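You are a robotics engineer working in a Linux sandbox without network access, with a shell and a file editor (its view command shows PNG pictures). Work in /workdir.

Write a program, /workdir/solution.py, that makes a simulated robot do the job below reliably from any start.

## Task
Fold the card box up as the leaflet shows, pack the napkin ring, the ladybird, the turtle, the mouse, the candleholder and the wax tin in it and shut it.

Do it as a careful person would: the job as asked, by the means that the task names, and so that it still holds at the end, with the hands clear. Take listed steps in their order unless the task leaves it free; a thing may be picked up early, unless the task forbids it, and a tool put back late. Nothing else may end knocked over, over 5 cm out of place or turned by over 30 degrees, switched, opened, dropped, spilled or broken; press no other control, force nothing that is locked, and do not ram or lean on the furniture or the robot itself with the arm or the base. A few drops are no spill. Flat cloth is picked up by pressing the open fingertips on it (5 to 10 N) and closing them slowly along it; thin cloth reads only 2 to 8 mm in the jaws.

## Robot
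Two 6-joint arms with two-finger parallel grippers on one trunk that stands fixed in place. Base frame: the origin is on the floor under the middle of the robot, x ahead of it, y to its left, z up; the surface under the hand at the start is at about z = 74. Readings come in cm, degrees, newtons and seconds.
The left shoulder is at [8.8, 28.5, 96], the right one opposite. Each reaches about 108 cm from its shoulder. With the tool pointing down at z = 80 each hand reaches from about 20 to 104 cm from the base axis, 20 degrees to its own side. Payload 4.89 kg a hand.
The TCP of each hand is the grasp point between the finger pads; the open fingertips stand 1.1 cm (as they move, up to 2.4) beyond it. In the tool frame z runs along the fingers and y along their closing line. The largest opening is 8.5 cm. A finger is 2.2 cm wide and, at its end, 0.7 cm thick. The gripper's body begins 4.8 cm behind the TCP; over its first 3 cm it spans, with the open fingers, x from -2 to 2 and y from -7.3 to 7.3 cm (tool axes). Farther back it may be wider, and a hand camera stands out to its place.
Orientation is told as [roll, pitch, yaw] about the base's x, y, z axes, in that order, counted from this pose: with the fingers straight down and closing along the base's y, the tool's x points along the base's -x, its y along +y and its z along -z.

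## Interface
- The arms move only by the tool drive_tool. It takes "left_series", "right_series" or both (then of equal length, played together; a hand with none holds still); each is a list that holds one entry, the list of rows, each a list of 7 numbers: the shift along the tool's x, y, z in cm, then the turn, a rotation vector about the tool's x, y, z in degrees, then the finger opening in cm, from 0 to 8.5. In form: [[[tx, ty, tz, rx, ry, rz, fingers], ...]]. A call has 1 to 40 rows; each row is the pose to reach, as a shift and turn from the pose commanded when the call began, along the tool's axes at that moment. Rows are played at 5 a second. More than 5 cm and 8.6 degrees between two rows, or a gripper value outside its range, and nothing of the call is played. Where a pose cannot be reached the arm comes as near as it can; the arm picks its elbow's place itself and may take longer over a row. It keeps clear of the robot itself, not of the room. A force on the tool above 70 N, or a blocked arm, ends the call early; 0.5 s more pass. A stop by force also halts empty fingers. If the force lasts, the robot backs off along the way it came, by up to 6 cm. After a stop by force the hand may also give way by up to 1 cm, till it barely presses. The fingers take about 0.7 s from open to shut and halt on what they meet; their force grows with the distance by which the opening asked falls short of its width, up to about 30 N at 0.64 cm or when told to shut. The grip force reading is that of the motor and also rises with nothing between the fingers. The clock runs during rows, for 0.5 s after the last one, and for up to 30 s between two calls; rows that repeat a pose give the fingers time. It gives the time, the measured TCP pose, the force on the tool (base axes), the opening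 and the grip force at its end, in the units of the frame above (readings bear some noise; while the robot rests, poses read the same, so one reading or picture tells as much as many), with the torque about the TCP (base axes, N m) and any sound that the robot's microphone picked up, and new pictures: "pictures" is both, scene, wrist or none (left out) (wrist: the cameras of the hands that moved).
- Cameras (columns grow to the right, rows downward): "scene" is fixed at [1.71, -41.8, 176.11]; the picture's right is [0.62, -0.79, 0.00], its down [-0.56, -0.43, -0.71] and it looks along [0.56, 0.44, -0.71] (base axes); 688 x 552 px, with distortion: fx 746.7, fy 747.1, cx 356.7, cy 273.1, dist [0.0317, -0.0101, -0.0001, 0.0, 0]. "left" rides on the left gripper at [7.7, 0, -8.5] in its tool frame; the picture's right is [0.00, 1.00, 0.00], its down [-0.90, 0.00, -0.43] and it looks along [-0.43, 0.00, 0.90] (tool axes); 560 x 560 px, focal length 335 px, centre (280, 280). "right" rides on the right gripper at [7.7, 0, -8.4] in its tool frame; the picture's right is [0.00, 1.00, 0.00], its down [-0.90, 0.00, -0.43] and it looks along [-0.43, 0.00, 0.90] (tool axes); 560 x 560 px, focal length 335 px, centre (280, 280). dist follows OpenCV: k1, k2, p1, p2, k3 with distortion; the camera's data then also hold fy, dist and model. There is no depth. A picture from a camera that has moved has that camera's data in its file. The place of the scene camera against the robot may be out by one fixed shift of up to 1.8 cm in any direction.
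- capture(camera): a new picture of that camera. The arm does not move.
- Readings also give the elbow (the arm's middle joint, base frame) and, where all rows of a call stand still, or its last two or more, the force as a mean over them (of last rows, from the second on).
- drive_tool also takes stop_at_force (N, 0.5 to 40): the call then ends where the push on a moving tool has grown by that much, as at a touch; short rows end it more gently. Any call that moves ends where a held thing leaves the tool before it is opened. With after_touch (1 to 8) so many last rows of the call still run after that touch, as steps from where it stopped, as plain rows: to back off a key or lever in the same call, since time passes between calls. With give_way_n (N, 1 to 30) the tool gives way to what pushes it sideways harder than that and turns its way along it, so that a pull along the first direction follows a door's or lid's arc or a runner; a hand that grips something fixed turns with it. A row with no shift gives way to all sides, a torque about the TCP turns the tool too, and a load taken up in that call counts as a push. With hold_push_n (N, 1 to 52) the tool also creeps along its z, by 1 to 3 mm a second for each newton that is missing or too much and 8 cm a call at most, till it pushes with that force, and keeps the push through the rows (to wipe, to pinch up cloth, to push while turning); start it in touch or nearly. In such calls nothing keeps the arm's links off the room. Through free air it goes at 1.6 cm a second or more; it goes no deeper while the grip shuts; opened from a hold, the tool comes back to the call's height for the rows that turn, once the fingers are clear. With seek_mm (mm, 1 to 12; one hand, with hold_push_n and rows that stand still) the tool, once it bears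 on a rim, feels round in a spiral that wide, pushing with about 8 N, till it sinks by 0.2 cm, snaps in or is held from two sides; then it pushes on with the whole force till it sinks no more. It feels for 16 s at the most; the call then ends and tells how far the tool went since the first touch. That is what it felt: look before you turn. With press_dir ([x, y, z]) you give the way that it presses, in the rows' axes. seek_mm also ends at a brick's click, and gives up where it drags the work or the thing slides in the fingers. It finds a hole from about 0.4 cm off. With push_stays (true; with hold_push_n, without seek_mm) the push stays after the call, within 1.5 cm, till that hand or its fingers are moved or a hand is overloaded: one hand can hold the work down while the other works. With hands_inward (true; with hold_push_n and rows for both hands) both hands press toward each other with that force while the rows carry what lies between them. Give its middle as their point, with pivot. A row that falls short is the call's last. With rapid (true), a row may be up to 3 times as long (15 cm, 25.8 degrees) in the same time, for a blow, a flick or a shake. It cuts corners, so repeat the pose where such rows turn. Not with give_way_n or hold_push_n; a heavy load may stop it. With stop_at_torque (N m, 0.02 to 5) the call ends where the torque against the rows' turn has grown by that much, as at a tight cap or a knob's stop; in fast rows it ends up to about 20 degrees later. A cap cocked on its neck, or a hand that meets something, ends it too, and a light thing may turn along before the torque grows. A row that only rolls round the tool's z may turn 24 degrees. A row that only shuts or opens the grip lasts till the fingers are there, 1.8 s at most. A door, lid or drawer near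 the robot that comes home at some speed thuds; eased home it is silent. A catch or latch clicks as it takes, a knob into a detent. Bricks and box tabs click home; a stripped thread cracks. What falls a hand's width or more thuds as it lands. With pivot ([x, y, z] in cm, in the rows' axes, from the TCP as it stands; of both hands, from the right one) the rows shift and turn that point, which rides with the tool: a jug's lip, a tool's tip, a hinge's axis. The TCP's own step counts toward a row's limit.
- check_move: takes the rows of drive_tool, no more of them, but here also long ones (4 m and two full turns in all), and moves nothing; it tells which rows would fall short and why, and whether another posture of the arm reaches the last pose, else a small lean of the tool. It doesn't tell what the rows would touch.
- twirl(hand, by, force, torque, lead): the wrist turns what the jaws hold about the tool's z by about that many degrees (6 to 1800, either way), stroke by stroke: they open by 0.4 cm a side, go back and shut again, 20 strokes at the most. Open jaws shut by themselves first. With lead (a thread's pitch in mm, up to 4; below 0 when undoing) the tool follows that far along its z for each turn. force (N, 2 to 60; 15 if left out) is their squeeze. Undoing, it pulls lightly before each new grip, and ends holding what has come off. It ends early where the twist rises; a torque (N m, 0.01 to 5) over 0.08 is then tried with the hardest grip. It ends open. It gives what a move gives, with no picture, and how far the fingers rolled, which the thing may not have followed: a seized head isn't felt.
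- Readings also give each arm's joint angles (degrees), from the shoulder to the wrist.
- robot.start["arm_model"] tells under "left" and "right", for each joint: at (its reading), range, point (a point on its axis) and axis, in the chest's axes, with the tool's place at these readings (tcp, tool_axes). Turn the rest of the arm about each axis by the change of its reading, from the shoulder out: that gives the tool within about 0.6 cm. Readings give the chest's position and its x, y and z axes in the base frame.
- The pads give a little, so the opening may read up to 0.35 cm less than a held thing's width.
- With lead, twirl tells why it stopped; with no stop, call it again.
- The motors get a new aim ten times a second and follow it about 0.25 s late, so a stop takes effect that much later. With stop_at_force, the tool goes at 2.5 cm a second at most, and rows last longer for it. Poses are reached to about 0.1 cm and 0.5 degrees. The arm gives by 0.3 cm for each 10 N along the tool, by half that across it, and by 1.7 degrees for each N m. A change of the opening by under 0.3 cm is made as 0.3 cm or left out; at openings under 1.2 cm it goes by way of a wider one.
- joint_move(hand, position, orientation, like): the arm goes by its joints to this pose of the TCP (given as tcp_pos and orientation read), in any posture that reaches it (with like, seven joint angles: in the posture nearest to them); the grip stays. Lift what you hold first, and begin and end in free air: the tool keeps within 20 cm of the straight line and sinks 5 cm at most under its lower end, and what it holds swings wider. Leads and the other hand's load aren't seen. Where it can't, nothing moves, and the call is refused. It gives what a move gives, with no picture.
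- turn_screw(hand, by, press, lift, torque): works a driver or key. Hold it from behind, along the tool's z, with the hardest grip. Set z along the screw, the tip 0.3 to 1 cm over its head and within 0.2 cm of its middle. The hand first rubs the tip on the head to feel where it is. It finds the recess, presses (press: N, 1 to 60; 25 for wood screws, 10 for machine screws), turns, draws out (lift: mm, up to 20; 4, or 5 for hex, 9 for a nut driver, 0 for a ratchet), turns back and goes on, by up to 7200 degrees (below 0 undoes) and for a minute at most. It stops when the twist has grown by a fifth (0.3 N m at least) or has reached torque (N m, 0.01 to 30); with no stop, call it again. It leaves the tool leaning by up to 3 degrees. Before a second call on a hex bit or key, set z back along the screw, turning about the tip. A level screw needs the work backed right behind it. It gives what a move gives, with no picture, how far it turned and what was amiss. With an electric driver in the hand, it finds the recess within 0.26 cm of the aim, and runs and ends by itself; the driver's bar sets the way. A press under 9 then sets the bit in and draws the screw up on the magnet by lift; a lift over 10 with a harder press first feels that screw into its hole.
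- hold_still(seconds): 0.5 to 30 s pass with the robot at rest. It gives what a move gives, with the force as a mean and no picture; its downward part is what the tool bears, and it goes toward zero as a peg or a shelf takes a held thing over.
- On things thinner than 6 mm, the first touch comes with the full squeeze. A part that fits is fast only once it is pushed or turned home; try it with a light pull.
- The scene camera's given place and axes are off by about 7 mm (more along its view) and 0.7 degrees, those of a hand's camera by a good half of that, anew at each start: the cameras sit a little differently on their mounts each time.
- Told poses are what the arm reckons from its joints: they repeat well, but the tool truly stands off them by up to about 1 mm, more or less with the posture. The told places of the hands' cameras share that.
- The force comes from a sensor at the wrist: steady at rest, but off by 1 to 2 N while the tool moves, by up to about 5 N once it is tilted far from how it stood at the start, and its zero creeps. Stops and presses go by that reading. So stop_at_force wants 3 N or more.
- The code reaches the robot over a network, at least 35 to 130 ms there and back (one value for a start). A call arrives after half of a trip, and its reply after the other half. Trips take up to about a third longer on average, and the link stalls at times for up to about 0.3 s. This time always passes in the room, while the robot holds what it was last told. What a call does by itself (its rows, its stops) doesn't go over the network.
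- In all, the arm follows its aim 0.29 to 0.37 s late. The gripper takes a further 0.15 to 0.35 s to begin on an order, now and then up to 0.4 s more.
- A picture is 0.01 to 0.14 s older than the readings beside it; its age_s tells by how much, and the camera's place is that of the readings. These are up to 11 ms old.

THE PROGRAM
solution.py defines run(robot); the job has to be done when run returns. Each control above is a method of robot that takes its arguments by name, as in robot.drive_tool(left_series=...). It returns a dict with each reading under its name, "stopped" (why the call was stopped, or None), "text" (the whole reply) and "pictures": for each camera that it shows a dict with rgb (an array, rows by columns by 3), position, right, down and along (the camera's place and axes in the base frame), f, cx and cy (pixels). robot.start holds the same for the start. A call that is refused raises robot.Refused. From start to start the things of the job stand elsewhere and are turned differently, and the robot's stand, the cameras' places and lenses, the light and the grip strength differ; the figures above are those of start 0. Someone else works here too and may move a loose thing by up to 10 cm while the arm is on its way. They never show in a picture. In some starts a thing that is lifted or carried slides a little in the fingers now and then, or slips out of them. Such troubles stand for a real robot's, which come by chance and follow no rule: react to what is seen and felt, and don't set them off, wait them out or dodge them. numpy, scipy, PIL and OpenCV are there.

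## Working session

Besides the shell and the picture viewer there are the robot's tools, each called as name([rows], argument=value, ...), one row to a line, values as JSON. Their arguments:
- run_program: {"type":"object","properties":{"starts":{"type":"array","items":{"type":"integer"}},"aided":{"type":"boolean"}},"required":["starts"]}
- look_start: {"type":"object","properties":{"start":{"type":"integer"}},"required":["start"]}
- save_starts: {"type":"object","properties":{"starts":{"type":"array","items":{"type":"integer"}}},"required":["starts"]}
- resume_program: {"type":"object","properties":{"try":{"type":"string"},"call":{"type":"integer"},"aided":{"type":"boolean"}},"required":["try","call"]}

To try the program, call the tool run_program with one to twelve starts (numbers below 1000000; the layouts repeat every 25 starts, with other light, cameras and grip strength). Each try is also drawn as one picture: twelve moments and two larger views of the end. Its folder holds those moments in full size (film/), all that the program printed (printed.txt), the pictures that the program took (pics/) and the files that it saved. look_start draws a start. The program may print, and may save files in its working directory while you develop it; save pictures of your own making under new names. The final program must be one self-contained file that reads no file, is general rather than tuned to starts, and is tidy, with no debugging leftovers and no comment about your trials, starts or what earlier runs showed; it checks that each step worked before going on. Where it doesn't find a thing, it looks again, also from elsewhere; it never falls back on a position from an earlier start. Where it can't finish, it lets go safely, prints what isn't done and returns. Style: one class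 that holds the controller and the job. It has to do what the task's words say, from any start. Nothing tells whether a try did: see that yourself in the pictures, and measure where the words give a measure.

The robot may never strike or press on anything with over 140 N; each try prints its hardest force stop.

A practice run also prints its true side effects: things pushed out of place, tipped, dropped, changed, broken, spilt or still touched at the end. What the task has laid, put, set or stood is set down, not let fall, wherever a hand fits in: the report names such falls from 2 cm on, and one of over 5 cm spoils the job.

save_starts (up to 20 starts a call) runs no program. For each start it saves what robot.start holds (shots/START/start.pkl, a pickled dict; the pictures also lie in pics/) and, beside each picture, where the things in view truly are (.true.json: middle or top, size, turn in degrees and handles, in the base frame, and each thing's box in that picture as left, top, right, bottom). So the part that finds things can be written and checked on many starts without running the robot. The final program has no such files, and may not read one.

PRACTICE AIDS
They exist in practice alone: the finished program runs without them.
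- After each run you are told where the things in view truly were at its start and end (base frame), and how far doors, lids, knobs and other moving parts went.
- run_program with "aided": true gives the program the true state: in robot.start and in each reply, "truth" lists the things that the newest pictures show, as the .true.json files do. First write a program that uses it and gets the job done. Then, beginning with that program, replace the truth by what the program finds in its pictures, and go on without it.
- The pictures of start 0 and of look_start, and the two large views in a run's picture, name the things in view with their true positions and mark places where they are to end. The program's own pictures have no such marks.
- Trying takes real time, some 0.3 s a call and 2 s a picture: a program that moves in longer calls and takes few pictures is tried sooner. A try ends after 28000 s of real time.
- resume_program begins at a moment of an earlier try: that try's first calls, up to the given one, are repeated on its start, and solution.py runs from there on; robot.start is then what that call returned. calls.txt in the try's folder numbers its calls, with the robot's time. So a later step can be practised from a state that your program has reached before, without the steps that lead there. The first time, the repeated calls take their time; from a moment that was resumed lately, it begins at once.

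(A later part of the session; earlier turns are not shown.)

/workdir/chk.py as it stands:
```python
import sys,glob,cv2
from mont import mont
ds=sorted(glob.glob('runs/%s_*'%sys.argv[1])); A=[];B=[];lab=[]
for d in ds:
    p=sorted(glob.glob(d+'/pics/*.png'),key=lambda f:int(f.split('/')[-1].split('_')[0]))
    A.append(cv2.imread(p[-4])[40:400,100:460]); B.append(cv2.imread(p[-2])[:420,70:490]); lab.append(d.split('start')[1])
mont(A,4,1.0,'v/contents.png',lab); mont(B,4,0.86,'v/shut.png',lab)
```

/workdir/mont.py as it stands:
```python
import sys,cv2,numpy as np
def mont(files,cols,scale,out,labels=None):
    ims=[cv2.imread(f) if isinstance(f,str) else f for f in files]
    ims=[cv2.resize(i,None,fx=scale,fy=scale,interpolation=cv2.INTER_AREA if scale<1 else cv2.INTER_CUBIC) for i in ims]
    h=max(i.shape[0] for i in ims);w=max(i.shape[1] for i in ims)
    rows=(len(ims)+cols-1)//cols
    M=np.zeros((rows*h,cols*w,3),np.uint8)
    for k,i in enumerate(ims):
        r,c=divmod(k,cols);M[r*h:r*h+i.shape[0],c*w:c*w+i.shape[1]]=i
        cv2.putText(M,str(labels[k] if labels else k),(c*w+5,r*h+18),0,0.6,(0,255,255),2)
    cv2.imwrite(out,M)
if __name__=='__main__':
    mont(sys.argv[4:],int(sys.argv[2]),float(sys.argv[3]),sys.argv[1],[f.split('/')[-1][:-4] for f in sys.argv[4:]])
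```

View /workdir/v/contents.png

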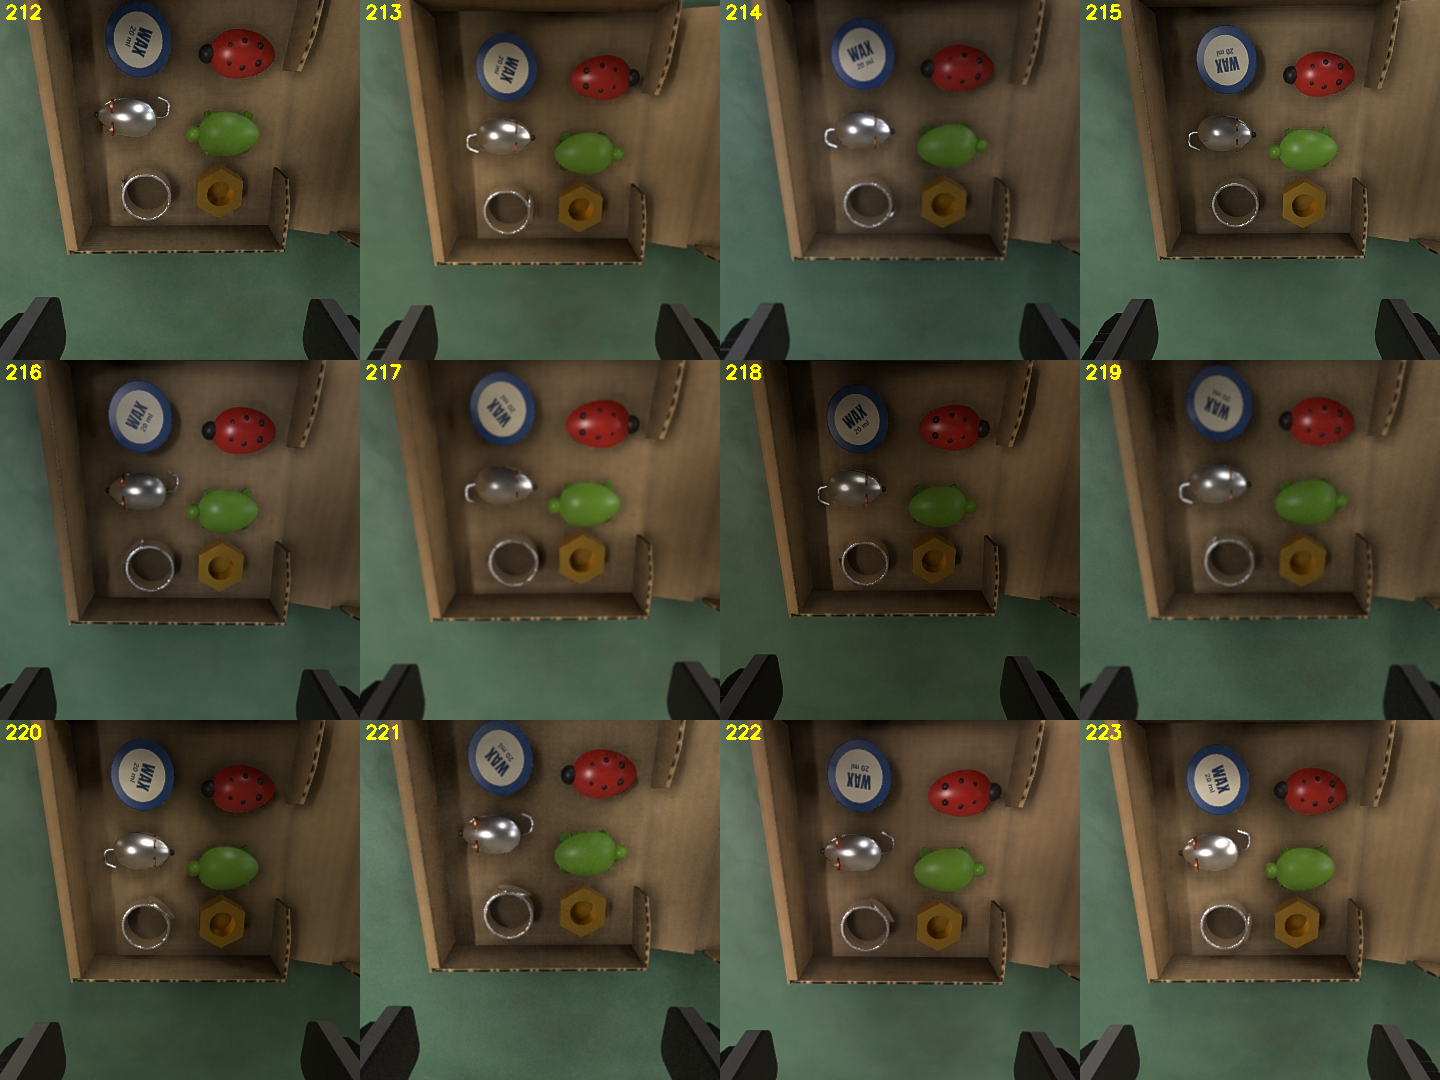

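View /workdir/v/shut.png

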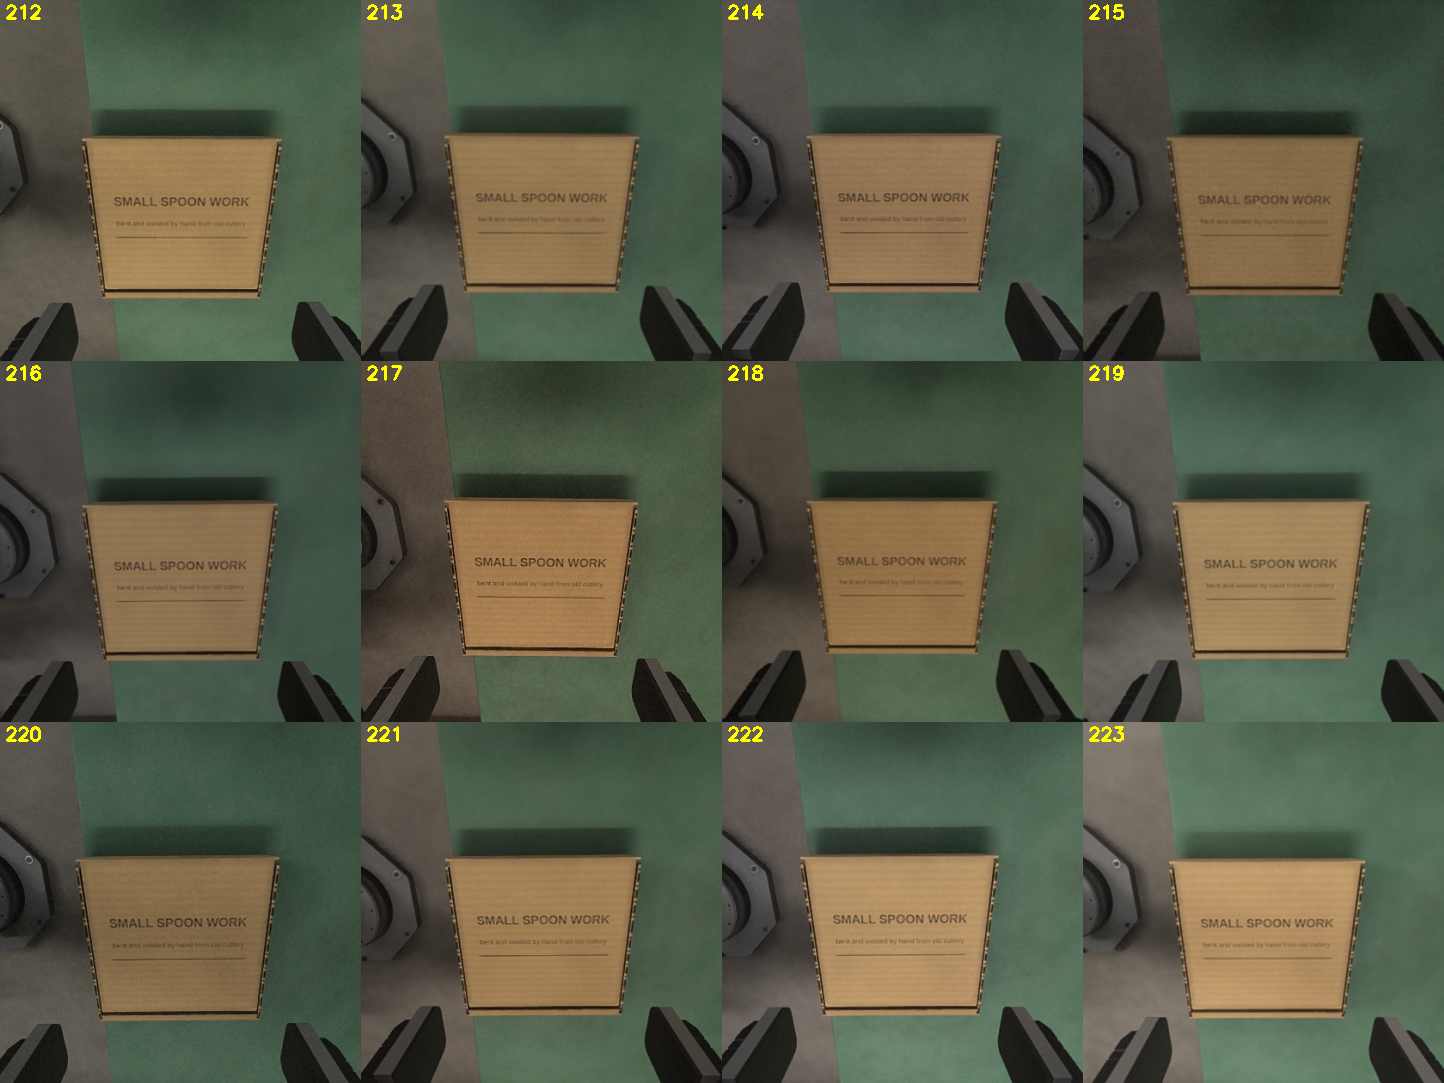

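run_program(starts=[224,55012,66017,777024,123456,234567,345678,456789,567890,678901,789013,890120], aided=false)

```text
start 224: the program ran to its end; ended at 1061 s after 469 calls; force stops 0; side effects: none; picture: runs/094_start224/film.png
truly, at the start (base frame, cm): card box middle [80.1, 13.8, 74.1], turned 8.0 degrees; napkin ring middle [103.4, -27.0, 75.0], turned 62.0 degrees; card box inside top [80.1, 13.9, 74.3], turned 8.0 degrees; ladybird middle [93.7, -13.6, 74.9], turned 6.0 degrees; turtle middle [86.2, -25.2, 74.9], turned -88.0 degrees; mouse middle [82.8, -16.2, 75.0], turned -162.0 degrees; candleholder middle [71.5, -14.3, 75.0], turned 167.0 degrees; wax tin middle [73.0, -26.2, 74.9], turned -142.0 degrees; card box left back ear middle [67.1, 23.1, 74.1], turned to 0.0 degrees (shut 90.0, open 0.0); card box back wall middle [78.5, 24.7, 74.1], turned to -0.0 degrees (shut 90.0, open 0.0); card box left lid wing middle [66.6, 34.0, 74.1], turned to 0.0 degrees (shut 90.0, open 0.0); card box left side middle [68.6, 12.1, 74.1], turned to 0.0 degrees (shut 90.0, open 0.0); card box lid middle [77.1, 35.2, 74.1], turned to 0.0 degrees (shut 90.0, open 0.0); card box right back ear middle [90.0, 26.3, 74.1], turned to 0.0 degrees (shut 90.0, open 0.0); card box lid flap middle [75.6, 45.2, 74.1], turned to 0.0 degrees (shut 90.0, open 0.0); card box left front ear middle [70.2, 1.0, 74.1], turned to -0.0 degrees (shut 90.0, open 0.0)
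truly, at the end (base frame, cm): tray middle [79.0, -39.5, 75.2], turned -90.0 degrees; card box wall top middle [73.5, 1.4, 79.0], turned to 84.6 degrees (shut 90.0, open 0.0)
truly, parts that move: card box left back ear turns from 90 (shut) to 0 (open) degrees: 0 at the start, -71.1 to 162.5 on the way, 89.4 at the end; card box back wall turns from 90 (shut) to 0 (open) degrees: -0 at the start, -0.2 to 90.6 on the way, 87.4 at the end; card box left lid wing turns from 90 (shut) to 0 (open) degrees: 0 at the start, 0 to 159.3 on the way, 91.7 at the end; card box left side turns from 90 (shut) to 0 (open) degrees: 0 at the start, 0 to 158.6 on the way, 89.8 at the end; card box lid turns from 90 (shut) to 0 (open) degrees: 0 at the start, -0.5 to 92.7 on the way, 92.7 at the end; card box right back ear turns from 90 (shut) to 0 (open) degrees: 0 at the start, -68.2 to 161.1 on the way, 89.4 at the end; card box lid flap turns from 90 (shut) to 0 (open) degrees: 0 at the start, 0 to 103.3 on the way, 86.9 at the end; card box left front ear turns from 90 (shut) to 0 (open) degrees: -0 at the start, -71.1 to 157.3 on the way, 89.6 at the end
The box is packed and shut.

start 55012: the program ran to its end; ended at 1141 s after 503 calls; force stops 0; side effects: none; picture: runs/094_start55012/film.png
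truly, at the start (base frame, cm): card box middle [80.4, 9.1, 74.1], turned -1.0 degrees; napkin ring middle [84.5, -16.4, 75.0], turned 4.0 degrees; card box inside top [80.4, 9.3, 74.3], turned -1.0 degrees; ladybird middle [82.9, -24.9, 74.9], turned -73.0 degrees; turtle middle [103.0, -0.7, 74.9], turned -39.0 degrees; mouse middle [92.3, -23.2, 75.0], turned 148.0 degrees; candleholder middle [74.4, -24.1, 75.0], turned 23.0 degrees; wax tin middle [110.3, -23.8, 74.9], turned -23.0 degrees; card box left back ear middle [69.0, 20.3, 74.1], turned to 0.0 degrees (shut 90.0, open 0.0); card box left lid wing middle [70.1, 31.2, 74.1], turned to 0.0 degrees (shut 90.0, open 0.0); card box left side middle [68.8, 9.3, 74.1], turned to -0.0 degrees (shut 90.0, open 0.0); card box back wall middle [80.5, 20.2, 74.1], turned to -0.0 degrees (shut 90.0, open 0.0); card box lid middle [80.6, 30.7, 74.1], turned to 0.0 degrees (shut 90.0, open 0.0); card box lid flap middle [80.8, 40.8, 74.1], turned to 0.0 degrees (shut 90.0, open 0.0); card box left front ear middle [68.7, -2.0, 74.1], turned to -0.0 degrees (shut 90.0, open 0.0); card box right lid wing middle [91.2, 30.9, 74.1], turned to 0.0 degrees (shut 90.0, open 0.0)
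truly, at the end (base frame, cm): tray middle [84.0, -39.5, 75.2], turned -90.0 degrees; card box wall top middle [78.6, -3.8, 79.0], turned to 81.1 degrees (shut 90.0, open 0.0); card box front wall middle [78.6, -4.1, 76.6], turned to 89.5 degrees (shut 90.0, open 0.0); card box inner wall middle [78.6, -3.4, 76.7], turned to 98.0 degrees (shut 90.0, open 0.0); card box lid flap middle [78.6, -2.9, 77.0], turned to 87.0 degrees (shut 90.0, open 0.0)
truly, parts that move: card box left back ear turns from 90 (shut) to 0 (open) degrees: 0 at the start, -72.2 to 166.5 on the way, 89.4 at the end; card box left lid wing turns from 90 (shut) to 0 (open) degrees: 0 at the start, 0 to 157.7 on the way, 90.8 at the end; card box left side turns from 90 (shut) to 0 (open) degrees: -0 at the start, -0.5 to 158.9 on the way, 90.2 at the end; card box back wall turns from 90 (shut) to 0 (open) degrees: -0 at the start, -0.2 to 90.7 on the way, 87.3 at the end; card box lid turns from 90 (shut) to 0 (open) degrees: 0 at the start, -0.3 to 92.6 on the way, 92.6 at the end; card box lid flap turns from 90 (shut) to 0 (open) degrees: 0 at the start, -0.1 to 104.9 on the way, 87 at the end; card box left front ear turns from 90 (shut) to 0 (open) degrees: -0 at the start, -72.2 to 156 on the way, 89.6 at the end; card box right lid wing turns from 90 (shut) to 0 (open) degrees: 0 at the start, 0 to 155.1 on the way, 89.3 at the end
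Trying to pack the ladybird: stopped in row 6 (right hand): the held thing left the tool; the commanded pose is now the measured one.
The box is packed and shut.

start 66017: the program ran to its end; ended at 1114 s after 490 calls; force stops 0; side effects: none; picture: runs/094_start66017/film.png
truly, at the start (base frame, cm): card box middle [78.7, 22.2, 74.1], turned 28.0 degrees; napkin ring middle [99.8, -23.6, 75.0], turned 30.0 degrees; card box inside top [78.6, 22.3, 74.3], turned 28.0 degrees; ladybird middle [82.9, -13.4, 74.9], turned 2.0 degrees; turtle middle [89.9, -1.2, 74.9], turned -100.0 degrees; mouse middle [70.2, -10.1, 75.0], turned 176.0 degrees; candleholder middle [96.9, -5.7, 75.0], turned 157.0 degrees; wax tin middle [81.0, -6.8, 74.9], turned -130.0 degrees; card box left back ear middle [63.4, 26.6, 74.1], turned to 0.0 degrees (shut 90.0, open 0.0); card box left lid wing middle [59.2, 36.7, 74.1], turned to 0.0 degrees (shut 90.0, open 0.0); card box left side middle [68.5, 16.8, 74.1], turned to 0.0 degrees (shut 90.0, open 0.0); tray middle [79.0, -29.5, 75.2], turned -90.0 degrees; card box back wall middle [73.6, 32.0, 74.1], turned to -0.0 degrees (shut 90.0, open 0.0); card box lid middle [68.7, 41.3, 74.1], turned to -0.0 degrees (shut 90.0, open 0.0); card box left front ear middle [73.7, 6.9, 74.1], turned to -0.0 degrees (shut 90.0, open 0.0); card box lid flap middle [64.0, 50.3, 74.1], turned to 0.0 degrees (shut 90.0, open 0.0)
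truly, at the end (base frame, cm): tray middle [79.0, -29.5, 75.2], turned -90.0 degrees; card box wall top middle [74.1, 1.5, 79.0], turned to 85.1 degrees (shut 90.0, open 0.0)
truly, parts that move: card box left back ear turns from 90 (shut) to 0 (open) degrees: 0 at the start, -71.4 to 160.2 on the way, 89.4 at the end; card box left lid wing turns from 90 (shut) to 0 (open) degrees: 0 at the start, 0 to 158.2 on the way, 91.4 at the end; card box left side turns from 90 (shut) to 0 (open) degrees: 0 at the start, 0 to 158.7 on the way, 90 at the end; card box back wall turns from 90 (shut) to 0 (open) degrees: -0 at the start, -0.2 to 90.6 on the way, 87.4 at the end; card box lid turns from 90 (shut) to 0 (open) degrees: -0 at the start, -0.4 to 92.7 on the way, 92.7 at the end; card box left front ear turns from 90 (shut) to 0 (open) degrees: -0 at the start, -71.5 to 158 on the way, 89.6 at the end; card box lid flap turns from 90 (shut) to 0 (open) degrees: 0 at the start, 0 to 103 on the way, 86.9 at the end; card box right side turns from 90 (shut) to 0 (open) degrees: 0 at the start, 0 to 157.5 on the way, 90.1 at the end
The box is packed and shut.

start 777024: the program ran to its end; ended at 1084 s after 469 calls; force stops 0; side effects: none; picture: runs/094_start777024/film.png
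truly, at the start (base frame, cm): card box middle [80.1, 13.8, 74.1], turned 8.0 degrees; napkin ring middle [103.4, -27.0, 75.0], turned 62.0 degrees; card box inside top [80.1, 13.9, 74.3], turned 8.0 degrees; ladybird middle [93.7, -13.6, 74.9], turned 6.0 degrees; turtle middle [86.2, -25.2, 74.9], turned -88.0 degrees; mouse middle [82.8, -16.2, 75.0], turned -162.0 degrees; candleholder middle [71.5, -14.3, 75.0], turned 167.0 degrees; wax tin middle [73.0, -26.2, 74.9], turned -142.0 degrees; card box left side middle [68.6, 12.1, 74.1], turned to 0.0 degrees (shut 90.0, open 0.0); card box left back ear middle [67.1, 23.1, 74.1], turned to 0.0 degrees (shut 90.0, open 0.0); card box left front ear middle [70.2, 1.0, 74.1], turned to -0.0 degrees (shut 90.0, open 0.0); card box left lid wing middle [66.6, 34.0, 74.1], turned to 0.0 degrees (shut 90.0, open 0.0); card box back wall middle [78.5, 24.7, 74.1], turned to -0.0 degrees (shut 90.0, open 0.0); card box front wall middle [81.6, 2.8, 74.1], turned to -0.0 degrees (shut 90.0, open 0.0); card box lid middle [77.1, 35.2, 74.1], turned to 0.0 degrees (shut 90.0, open 0.0); card box wall top middle [82.0, 0.1, 74.1], turned to -0.0 degrees (shut 90.0, open 0.0)
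truly, at the end (base frame, cm): tray middle [79.0, -39.5, 75.2], turned -90.0 degrees; card box wall top middle [74.1, 1.4, 79.0], turned to 83.6 degrees (shut 90.0, open 0.0)
truly, parts that move: card box left side turns from 90 (shut) to 0 (open) degrees: 0 at the start, 0 to 158.8 on the way, 89.8 at the end; card box left back ear turns from 90 (shut) to 0 (open) degrees: 0 at the start, -71.9 to 161.9 on the way, 89.4 at the end; card box left front ear turns from 90 (shut) to 0 (open) degrees: -0 at the start, -72 to 156.6 on the way, 89.6 at the end; card box left lid wing turns from 90 (shut) to 0 (open) degrees: 0 at the start, 0 to 159.6 on the way, 92.1 at the end; card box back wall turns from 90 (shut) to 0 (open) degrees: -0 at the start, -0.2 to 90.6 on the way, 87.4 at the end; card box front wall turns from 90 (shut) to 0 (open) degrees: -0 at the start, -0.1 to 90.5 on the way, 89.4 at the end; card box lid turns from 90 (shut) to 0 (open) degrees: 0 at the start, -0.4 to 92.7 on the way, 92.7 at the end; card box wall top turns from 90 (shut) to 0 (open) degrees: -0 at the start, -0.2 to 98 on the way, 83.6 at the end
The box is packed and shut.

start 123456: the program ran to its end; ended at 1107 s after 489 calls; force stops 0; side effects: none; picture: runs/094_start123456/film.png
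truly, at the start (base frame, cm): card box middle [76.0, 8.3, 74.1], turned -33.0 degrees; napkin ring middle [86.5, -30.4, 75.0], turned 167.0 degrees; card box inside top [76.1, 8.4, 74.3], turned -33.0 degrees; ladybird middle [73.4, -29.0, 74.9], turned -148.0 degrees; turtle middle [79.3, -16.9, 74.9], turned -32.0 degrees; mouse middle [66.9, -19.3, 75.0], turned -38.0 degrees; candleholder middle [87.4, -19.8, 75.0], turned -2.0 degrees; wax tin middle [97.0, -23.5, 74.9], turned 81.0 degrees; tray middle [74.0, -44.5, 75.2], turned -90.0 degrees; card box left side middle [66.4, 14.6, 74.1], turned to 0.0 degrees (shut 90.0, open 0.0); card box left front ear middle [60.2, 5.2, 74.1], turned to -0.0 degrees (shut 90.0, open 0.0); card box left back ear middle [72.5, 23.8, 74.1], turned to 0.0 degrees (shut 90.0, open 0.0); card box front wall middle [69.9, -1.0, 74.1], turned to -0.0 degrees (shut 90.0, open 0.0); card box wall top middle [68.4, -3.3, 74.1], turned to -0.0 degrees (shut 90.0, open 0.0); card box inner wall middle [66.9, -5.5, 74.1], turned to 0.0 degrees (shut 90.0, open 0.0); card box back wall middle [82.1, 17.5, 74.1], turned to -0.0 degrees (shut 90.0, open 0.0)
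truly, at the end (base frame, cm): tray middle [74.0, -44.5, 75.2], turned -90.0 degrees; card box wall top middle [68.8, 1.8, 79.0], turned to 88.3 degrees (shut 90.0, open 0.0); card box back wall middle [69.2, 19.0, 76.6], turned to 87.4 degrees (shut 90.0, open 0.0); card box front wall middle [68.8, 1.5, 76.6], turned to 89.4 degrees (shut 90.0, open 0.0)
truly, parts that move: card box left side turns from 90 (shut) to 0 (open) degrees: 0 at the start, -0.2 to 158.8 on the way, 90.1 at the end; card box left front ear turns from 90 (shut) to 0 (open) degrees: -0 at the start, -71.8 to 156.4 on the way, 89.6 at the end; card box left back ear turns from 90 (shut) to 0 (open) degrees: 0 at the start, -71.7 to 160.2 on the way, 89.4 at the end; card box front wall turns from 90 (shut) to 0 (open) degrees: -0 at the start, -0.1 to 90.6 on the way, 89.4 at the end; card box wall top turns from 90 (shut) to 0 (open) degrees: -0 at the start, -0.1 to 98.3 on the way, 88.3 at the end; card box inner wall turns from 90 (shut) to 0 (open) degrees: 0 at the start, 0 to 109.1 on the way, 90.9 at the end; card box back wall turns from 90 (shut) to 0 (open) degrees: -0 at the start, -0.2 to 90.6 on the way, 87.4 at the end; card box lid turns from 90 (shut) to 0 (open) degrees: 0 at the start, -0.5 to 92.8 on the way, 92.8 at the end
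Trying to stand the flap up: the flap stands at only -1 degrees.
The box is packed and shut.

start 234567: the program ran to its end; ended at 1082 s after 501 calls; force stops 0; side effects: none; picture: runs/094_start234567/film.png
truly, at the start (base frame, cm): card box middle [78.7, 22.1, 74.1], turned 28.0 degrees; napkin ring middle [99.8, -23.6, 75.0], turned 30.0 degrees; card box inside top [78.7, 22.3, 74.3], turned 28.0 degrees; ladybird middle [82.9, -13.4, 74.9], turned 2.0 degrees; turtle middle [89.9, -1.2, 74.9], turned -100.0 degrees; mouse middle [70.2, -10.1, 75.0], turned 176.0 degrees; candleholder middle [96.9, -5.8, 75.0], turned 157.0 degrees; wax tin middle [81.0, -6.9, 74.9], turned -130.0 degrees; card box left back ear middle [63.4, 26.6, 74.1], turned to 0.0 degrees (shut 90.0, open 0.0); card box left side middle [68.5, 16.8, 74.1], turned to 0.0 degrees (shut 90.0, open 0.0); card box left lid wing middle [59.2, 36.7, 74.1], turned to 0.0 degrees (shut 90.0, open 0.0); card box back wall middle [73.6, 32.0, 74.1], turned to -0.0 degrees (shut 90.0, open 0.0); card box lid middle [68.7, 41.3, 74.1], turned to -0.0 degrees (shut 90.0, open 0.0); card box left front ear middle [73.7, 6.8, 74.1], turned to -0.0 degrees (shut 90.0, open 0.0); tray middle [79.0, -29.5, 75.2], turned -90.0 degrees; card box lid flap middle [64.1, 50.3, 74.1], turned to 0.0 degrees (shut 90.0, open 0.0)
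truly, at the end (base frame, cm): tray middle [79.0, -29.5, 75.2], turned -90.0 degrees; card box wall top middle [74.1, 1.4, 79.0], turned to 82.1 degrees (shut 90.0, open 0.0)
truly, parts that move: card box left back ear turns from 90 (shut) to 0 (open) degrees: 0 at the start, -70.6 to 162.3 on the way, 89.4 at the end; card box left side turns from 90 (shut) to 0 (open) degrees: 0 at the start, 0 to 158.4 on the way, 90 at the end; card box left lid wing turns from 90 (shut) to 0 (open) degrees: 0 at the start, 0 to 158.6 on the way, 91.5 at the end; card box back wall turns from 90 (shut) to 0 (open) degrees: -0 at the start, -0.2 to 90.6 on the way, 87.3 at the end; card box lid turns from 90 (shut) to 0 (open) degrees: -0 at the start, -0.2 to 92.6 on the way, 92.6 at the end; card box left front ear turns from 90 (shut) to 0 (open) degrees: -0 at the start, -70.6 to 157.2 on the way, 89.6 at the end; card box lid flap turns from 90 (shut) to 0 (open) degrees: 0 at the start, 0 to 104.7 on the way, 87 at the end; card box right side turns from 90 (shut) to 0 (open) degrees: 0 at the start, 0 to 155.4 on the way, 90 at the end
The box is packed and shut.

start 345678: the program ran to its end; ended at 1040 s after 470 calls; force stops 0; side effects: none; picture: runs/094_start345678/film.png
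truly, at the start (base frame, cm): card box middle [75.4, 12.0, 74.1], turned -6.0 degrees; napkin ring middle [67.6, -28.9, 75.0], turned 23.0 degrees; card box inside top [75.4, 12.2, 74.3], turned -6.0 degrees; ladybird middle [64.8, -10.8, 74.9], turned -47.0 degrees; turtle middle [84.8, -27.3, 74.9], turned -127.0 degrees; mouse middle [85.8, -11.8, 75.0], turned 107.0 degrees; candleholder middle [74.7, -22.1, 75.0], turned 144.0 degrees; wax tin middle [73.9, -13.2, 74.9], turned -23.0 degrees; card box left side middle [63.9, 13.2, 74.1], turned to 0.0 degrees (shut 90.0, open 0.0); tray middle [74.0, -39.5, 75.2], turned -90.0 degrees; card box left back ear middle [65.0, 24.1, 74.1], turned to 0.0 degrees (shut 90.0, open 0.0); card box left front ear middle [62.8, 2.0, 74.1], turned to -0.0 degrees (shut 90.0, open 0.0); card box left lid wing middle [67.0, 34.9, 74.1], turned to 0.0 degrees (shut 90.0, open 0.0); card box back wall middle [76.4, 23.1, 74.1], turned to -0.0 degrees (shut 90.0, open 0.0); card box front wall middle [74.3, 1.0, 74.1], turned to -0.0 degrees (shut 90.0, open 0.0); card box wall top middle [74.1, -1.7, 74.1], turned to -0.0 degrees (shut 90.0, open 0.0)
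truly, at the end (base frame, cm): tray middle [74.0, -39.5, 75.2], turned -90.0 degrees; card box back wall middle [69.3, 23.4, 76.6], turned to 87.4 degrees (shut 90.0, open 0.0)
truly, parts that move: card box left side turns from 90 (shut) to 0 (open) degrees: 0 at the start, -0.1 to 158.9 on the way, 89.8 at the end; card box left back ear turns from 90 (shut) to 0 (open) degrees: 0 at the start, -72.1 to 161.1 on the way, 89.4 at the end; card box left front ear turns from 90 (shut) to 0 (open) degrees: -0 at the start, -72.2 to 157 on the way, 89.6 at the end; card box left lid wing turns from 90 (shut) to 0 (open) degrees: 0 at the start, 0 to 159.6 on the way, 92.2 at the end; card box back wall turns from 90 (shut) to 0 (open) degrees: -0 at the start, -0.2 to 90.7 on the way, 87.4 at the end; card box front wall turns from 90 (shut) to 0 (open) degrees: -0 at the start, -0.1 to 90.5 on the way, 89.4 at the end; card box wall top turns from 90 (shut) to 0 (open) degrees: -0 at the start, -0.1 to 97.7 on the way, 83.1 at the end; card box right back ear turns from 90 (shut) to 0 (open) degrees: 0 at the start, -64.8 to 161.5 on the way, 89.4 at the end
Trying to stand the far side up: the far side stands at only 1 degrees.
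The box is packed and shut.

start 456789: the program ran to its end; ended at 985 s after 452 calls; force stops 0; side effects: none; picture: runs/094_start456789/film.png
truly, at the start (base frame, cm): card box middle [79.3, 12.4, 74.1], turned -6.0 degrees; napkin ring middle [81.1, -16.4, 75.0], turned 125.0 degrees; card box inside top [79.3, 12.6, 74.3], turned -6.0 degrees; ladybird middle [78.0, -25.3, 74.9], turned -106.0 degrees; turtle middle [87.9, -33.6, 74.9], turned 176.0 degrees; mouse middle [99.0, -27.4, 75.0], turned -169.0 degrees; candleholder middle [66.6, -9.9, 75.0], turned 33.0 degrees; wax tin middle [88.4, -13.3, 74.9], turned 110.0 degrees; tray middle [74.0, -39.5, 75.2], turned -90.0 degrees; card box left side middle [67.8, 13.7, 74.1], turned to 0.0 degrees (shut 90.0, open 0.0); card box left front ear middle [66.6, 2.5, 74.1], turned to -0.0 degrees (shut 90.0, open 0.0); card box left back ear middle [69.0, 24.6, 74.1], turned to 0.0 degrees (shut 90.0, open 0.0); card box front wall middle [78.1, 1.4, 74.1], turned to -0.0 degrees (shut 90.0, open 0.0); card box wall top middle [77.8, -1.3, 74.1], turned to -0.0 degrees (shut 90.0, open 0.0); card box inner wall middle [77.5, -4.0, 74.1], turned to 0.0 degrees (shut 90.0, open 0.0); card box back wall middle [80.5, 23.4, 74.1], turned to -0.0 degrees (shut 90.0, open 0.0)
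truly, at the end (base frame, cm): tray middle [74.0, -39.5, 75.2], turned -90.0 degrees; card box wall top middle [69.0, 1.3, 79.0], turned to 81.7 degrees (shut 90.0, open 0.0); card box back wall middle [68.9, 18.4, 76.6], turned to 87.3 degrees (shut 90.0, open 0.0); card box inner wall middle [69.0, 1.7, 76.7], turned to 97.4 degrees (shut 90.0, open 0.0)
truly, parts that move: card box left side turns from 90 (shut) to 0 (open) degrees: 0 at the start, 0 to 158.4 on the way, 90.2 at the end; card box left front ear turns from 90 (shut) to 0 (open) degrees: -0 at the start, -70.7 to 155.7 on the way, 89.6 at the end; card box left back ear turns from 90 (shut) to 0 (open) degrees: 0 at the start, -70.7 to 159.8 on the way, 89.4 at the end; card box front wall turns from 90 (shut) to 0 (open) degrees: -0 at the start, -0.1 to 90.6 on the way, 89.5 at the end; card box wall top turns from 90 (shut) to 0 (open) degrees: -0 at the start, -0.2 to 97.6 on the way, 81.7 at the end; card box inner wall turns from 90 (shut) to 0 (open) degrees: 0 at the start, 0 to 109.8 on the way, 97.4 at the end; card box back wall turns from 90 (shut) to 0 (open) degrees: -0 at the start, -0.2 to 90.6 on the way, 87.3 at the end; card box lid turns from 90 (shut) to 0 (open) degrees: 0 at the start, -0.3 to 92.6 on the way, 92.6 at the end
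The box is packed and shut.

start 567890: the program ran to its end; ended at 1052 s after 472 calls; force stops 0; side effects: none; picture: runs/094_start567890/film.png
truly, at the start (base frame, cm): card box middle [79.8, 25.3, 74.1], turned 13.0 degrees; napkin ring middle [66.6, -11.0, 75.0], turned 62.0 degrees; card box inside top [79.7, 25.5, 74.3], turned 13.0 degrees; ladybird middle [90.8, -7.4, 74.9], turned -25.0 degrees; turtle middle [95.8, 4.9, 74.9], turned -114.0 degrees; mouse middle [81.8, -3.4, 75.0], turned -53.0 degrees; candleholder middle [85.4, -18.9, 75.0], turned -145.0 degrees; wax tin middle [70.5, -1.3, 74.9], turned -67.0 degrees; card box left side middle [68.5, 22.8, 74.1], turned to 0.0 degrees (shut 90.0, open 0.0); tray middle [74.0, -24.5, 75.2], turned -90.0 degrees; card box left back ear middle [66.1, 33.5, 74.1], turned to 0.0 degrees (shut 90.0, open 0.0); card box left front ear middle [71.0, 11.8, 74.1], turned to -0.0 degrees (shut 90.0, open 0.0); card box back wall middle [77.3, 36.1, 74.1], turned to -0.0 degrees (shut 90.0, open 0.0); card box left lid wing middle [64.6, 44.4, 74.1], turned to 0.0 degrees (shut 90.0, open 0.0); card box front wall middle [82.2, 14.5, 74.1], turned to -0.0 degrees (shut 90.0, open 0.0); card box wall top middle [82.8, 11.8, 74.1], turned to -0.0 degrees (shut 90.0, open 0.0)
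truly, at the end (base frame, cm): tray middle [74.0, -24.5, 75.2], turned -90.0 degrees; card box back wall middle [69.0, 22.4, 76.6], turned to 87.4 degrees (shut 90.0, open 0.0)
truly, parts that move: card box left side turns from 90 (shut) to 0 (open) degrees: 0 at the start, 0 to 158.9 on the way, 89.9 at the end; card box left back ear turns from 90 (shut) to 0 (open) degrees: 0 at the start, -72.1 to 161.6 on the way, 89.4 at the end; card box left front ear turns from 90 (shut) to 0 (open) degrees: -0 at the start, -72.2 to 157.1 on the way, 89.6 at the end; card box back wall turns from 90 (shut) to 0 (open) degrees: -0 at the start, -0.2 to 90.6 on the way, 87.4 at the end; card box left lid wing turns from 90 (shut) to 0 (open) degrees: 0 at the start, 0 to 157 on the way, 90.6 at the end; card box front wall turns from 90 (shut) to 0 (open) degrees: -0 at the start, -0.1 to 90.5 on the way, 89.4 at the end; card box wall top turns from 90 (shut) to 0 (open) degrees: -0 at the start, -0.3 to 97.6 on the way, 85.7 at the end; card box right side turns from 90 (shut) to 0 (open) degrees: 0 at the start, 0 to 157.8 on the way, 90 at the end
The box is packed and shut.

start 678901: the program ran to its end; ended at 1047 s after 478 calls; force stops 0; side effects: none; picture: runs/094_start678901/film.png
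truly, at the start (base frame, cm): card box middle [79.7, 4.7, 74.1], turned -25.0 degrees; napkin ring middle [79.5, -23.4, 75.0], turned 107.0 degrees; card box inside top [79.8, 4.9, 74.3], turned -25.0 degrees; ladybird middle [65.8, -19.0, 74.9], turned 178.0 degrees; turtle middle [88.8, -23.0, 74.9], turned 168.0 degrees; mouse middle [61.5, -25.9, 75.0], turned 140.0 degrees; candleholder middle [82.1, -33.8, 75.0], turned -10.0 degrees; wax tin middle [72.1, -34.3, 74.9], turned 76.0 degrees; tray middle [74.0, -44.5, 75.2], turned -90.0 degrees; card box left side middle [69.2, 9.6, 74.1], turned to 0.0 degrees (shut 90.0, open 0.0); card box left front ear middle [64.5, -0.6, 74.1], turned to -0.0 degrees (shut 90.0, open 0.0); card box left back ear middle [73.9, 19.6, 74.1], turned to 0.0 degrees (shut 90.0, open 0.0); card box front wall middle [75.1, -5.3, 74.1], turned to -0.0 degrees (shut 90.0, open 0.0); card box wall top middle [73.9, -7.8, 74.1], turned to -0.0 degrees (shut 90.0, open 0.0); card box inner wall middle [72.8, -10.2, 74.1], turned to 0.0 degrees (shut 90.0, open 0.0); card box back wall middle [84.4, 14.8, 74.1], turned to -0.0 degrees (shut 90.0, open 0.0)
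truly, at the end (base frame, cm): tray middle [74.0, -44.5, 75.2], turned -90.0 degrees; card box wall top middle [68.9, 1.6, 79.0], turned to 85.4 degrees (shut 90.0, open 0.0); card box back wall middle [68.8, 18.8, 76.6], turned to 87.4 degrees (shut 90.0, open 0.0); card box front wall middle [68.9, 1.3, 76.6], turned to 89.4 degrees (shut 90.0, open 0.0)
truly, parts that move: card box left side turns from 90 (shut) to 0 (open) degrees: 0 at the start, -0.2 to 158.9 on the way, 90 at the end; card box left front ear turns from 90 (shut) to 0 (open) degrees: -0 at the start, -72.3 to 154.5 on the way, 89.6 at the end; card box left back ear turns from 90 (shut) to 0 (open) degrees: 0 at the start, -72.3 to 157.8 on the way, 89.4 at the end; card box front wall turns from 90 (shut) to 0 (open) degrees: -0 at the start, -0.1 to 90.5 on the way, 89.4 at the end; card box wall top turns from 90 (shut) to 0 (open) degrees: -0 at the start, -0.1 to 98.3 on the way, 85.4 at the end; card box inner wall turns from 90 (shut) to 0 (open) degrees: 0 at the start, 0 to 108.6 on the way, 93.8 at the end; card box back wall turns from 90 (shut) to 0 (open) degrees: -0 at the start, -0.2 to 90.6 on the way, 87.4 at the end; card box left lid wing turns from 90 (shut) to 0 (open) degrees: 0 at the start, 0 to 159 on the way, 91.7 at the end
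Trying to pack the turtle: the turtle is not properly in the fingers.
The box is packed and shut.

start 789013: the program ran to its end; ended at 1006 s after 453 calls; force stops 0; side effects: none; picture: runs/094_start789013/film.png
truly, at the start (base frame, cm): card box middle [79.5, 12.1, 74.1], turned 6.0 degrees; napkin ring middle [82.4, -25.4, 75.0], turned 179.0 degrees; card box inside top [79.5, 12.3, 74.3], turned 6.0 degrees; ladybird middle [70.7, -15.5, 74.9], turned 25.0 degrees; turtle middle [86.5, -18.6, 74.9], turned 11.0 degrees; mouse middle [100.5, -25.3, 75.0], turned -162.0 degrees; candleholder middle [87.4, -12.7, 75.0], turned -96.0 degrees; wax tin middle [94.9, -16.5, 74.9], turned -22.0 degrees; card box left back ear middle [66.8, 21.8, 74.1], turned to 0.0 degrees (shut 90.0, open 0.0); tray middle [74.0, -39.5, 75.2], turned -90.0 degrees; card box left lid wing middle [66.6, 32.7, 74.1], turned to 0.0 degrees (shut 90.0, open 0.0); card box left side middle [68.0, 10.8, 74.1], turned to 0.0 degrees (shut 90.0, open 0.0); card box back wall middle [78.3, 23.1, 74.1], turned to -0.0 degrees (shut 90.0, open 0.0); card box left front ear middle [69.3, -0.4, 74.1], turned to -0.0 degrees (shut 90.0, open 0.0); card box lid middle [77.1, 33.6, 74.1], turned to 0.0 degrees (shut 90.0, open 0.0); card box lid flap middle [76.0, 43.6, 74.1], turned to 0.0 degrees (shut 90.0, open 0.0)
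truly, at the end (base frame, cm): tray middle [74.0, -39.5, 75.2], turned -90.0 degrees; card box back wall middle [70.2, 19.6, 76.6], turned to 87.4 degrees (shut 90.0, open 0.0); card box wall top middle [70.4, 2.5, 79.0], turned to 84.5 degrees (shut 90.0, open 0.0)
truly, parts that move: card box left back ear turns from 90 (shut) to 0 (open) degrees: 0 at the start, -74.1 to 159.3 on the way, 89.4 at the end; card box left lid wing turns from 90 (shut) to 0 (open) degrees: 0 at the start, 0 to 158.9 on the way, 91.7 at the end; card box left side turns from 90 (shut) to 0 (open) degrees: 0 at the start, 0 to 159.5 on the way, 90.1 at the end; card box back wall turns from 90 (shut) to 0 (open) degrees: -0 at the start, -0.2 to 90.6 on the way, 87.4 at the end; card box left front ear turns from 90 (shut) to 0 (open) degrees: -0 at the start, -74.1 to 155.9 on the way, 89.6 at the end; card box lid turns from 90 (shut) to 0 (open) degrees: 0 at the start, -0.3 to 92.7 on the way, 92.7 at the end; card box lid flap turns from 90 (shut) to 0 (open) degrees: 0 at the start, 0 to 107 on the way, 86.2 at the end; card box right back ear turns from 90 (shut) to 0 (open) degrees: 0 at the start, -68 to 161.9 on the way, 89.5 at the end
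The box is packed and shut.

start 890120: the program ran to its end; ended at 1058 s after 489 calls; force stops 0; side effects: none; picture: runs/094_start890120/film.png
truly, at the start (base frame, cm): card box middle [74.0, 5.7, 74.1], turned 22.0 degrees; napkin ring middle [96.2, -22.6, 75.0], turned -117.0 degrees; card box inside top [73.9, 5.8, 74.3], turned 22.0 degrees; ladybird middle [79.4, -26.1, 74.9], turned -130.0 degrees; turtle middle [65.3, -41.7, 74.9], turned -108.0 degrees; mouse middle [83.2, -18.0, 75.0], turned -175.0 degrees; candleholder middle [100.0, -30.9, 75.0], turned -115.0 degrees; wax tin middle [68.0, -20.2, 74.9], turned -20.0 degrees; card box back wall middle [69.8, 15.9, 74.1], turned to -0.0 degrees (shut 90.0, open 0.0); card box left back ear middle [59.1, 11.5, 74.1], turned to 0.0 degrees (shut 90.0, open 0.0); card box lid middle [65.8, 25.7, 74.1], turned to -0.0 degrees (shut 90.0, open 0.0); tray middle [74.0, -44.5, 75.2], turned -90.0 degrees; card box left lid wing middle [55.9, 22.0, 74.1], turned to 0.0 degrees (shut 90.0, open 0.0); card box left side middle [63.3, 1.3, 74.1], turned to 0.0 degrees (shut 90.0, open 0.0); card box right back ear middle [80.5, 20.2, 74.1], turned to 0.0 degrees (shut 90.0, open 0.0); card box right lid wing middle [75.5, 30.0, 74.1], turned to 0.0 degrees (shut 90.0, open 0.0)
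truly, at the end (base frame, cm): tray middle [74.0, -44.5, 75.2], turned -90.0 degrees; card box wall top middle [69.1, 1.3, 79.0], turned to 83.2 degrees (shut 90.0, open 0.0); card box front wall middle [69.2, 1.0, 76.6], turned to 89.4 degrees (shut 90.0, open 0.0); card box back wall middle [68.9, 18.4, 76.6], turned to 87.4 degrees (shut 90.0, open 0.0); card box inner wall middle [69.1, 1.7, 76.7], turned to 95.9 degrees (shut 90.0, open 0.0)
truly, parts that move: card box back wall turns from 90 (shut) to 0 (open) degrees: -0 at the start, -0.2 to 90.6 on the way, 87.4 at the end; card box left back ear turns from 90 (shut) to 0 (open) degrees: 0 at the start, -71.7 to 160.7 on the way, 89.4 at the end; card box lid turns from 90 (shut) to 0 (open) degrees: -0 at the start, -0.2 to 92.7 on the way, 92.7 at the end; card box left lid wing turns from 90 (shut) to 0 (open) degrees: 0 at the start, 0 to 159.1 on the way, 91.7 at the end; card box left side turns from 90 (shut) to 0 (open) degrees: 0 at the start, -0.1 to 158.8 on the way, 89.8 at the end; card box right back ear turns from 90 (shut) to 0 (open) degrees: 0 at the start, -66.1 to 161.6 on the way, 89.4 at the end; card box right lid wing turns from 90 (shut) to 0 (open) degrees: 0 at the start, 0 to 157.3 on the way, 90.7 at the end; card box inner wall turns from 90 (shut) to 0 (open) degrees: -0 at the start, -0 to 108.4 on the way, 95.9 at the end
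Trying to pack the ladybird: the ladybird is not properly in the fingers.
The box is packed and shut.
```

```bash
cd /workdir && python3 chk.py 094; cmp solution.py final_092.py && for d in runs/09[234]_*; do cmp -s $d/solution.py solution.py || echo differs $d; done; cat runs/09[234]_*/printed.txt | sed 's/row [0-9]*/row N/' | sort | uniq -c; grep -l Trying runs/09[234]_*/printed.txt | wc -l; awk 'length>120' solution.py | wc -l; grep -n -i -E "truth|verbose|pickle|fault|start [0-9]" solution.py
```

```text
     36 The box is packed and shut.
      1 Trying to pack the candleholder: the candleholder is not properly in the fingers.
      1 Trying to pack the ladybird: stopped in row N (right hand): the held thing left the tool; the commanded pose is now the measured one.
      2 Trying to pack the ladybird: the ladybird is not properly in the fingers.
      1 Trying to pack the mouse: the mouse is not properly in the fingers.
      1 Trying to pack the mouse: the mouse is not where it was.
      1 Trying to pack the napkin ring: stopped in row N (right hand): the held thing left the tool; the commanded pose is now the measured one.
      2 Trying to pack the napkin ring: the napkin ring is not properly in the fingers.
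      1 Trying to pack the turtle: stopped in row N (right hand): the held thing left the tool; the commanded pose is now the measured one.
      1 Trying to pack the turtle: the turtle is not properly in the fingers.
      1 Trying to stand the far side up: the far side stands at only 0 degrees.
      1 Trying to stand the far side up: the far side stands at only 1 degrees.
      1 Trying to stand the flap up: the flap stands at only -1 degrees.
      1 Trying to stand the near side up: the turtle is not properly in the fingers.
14
0
```

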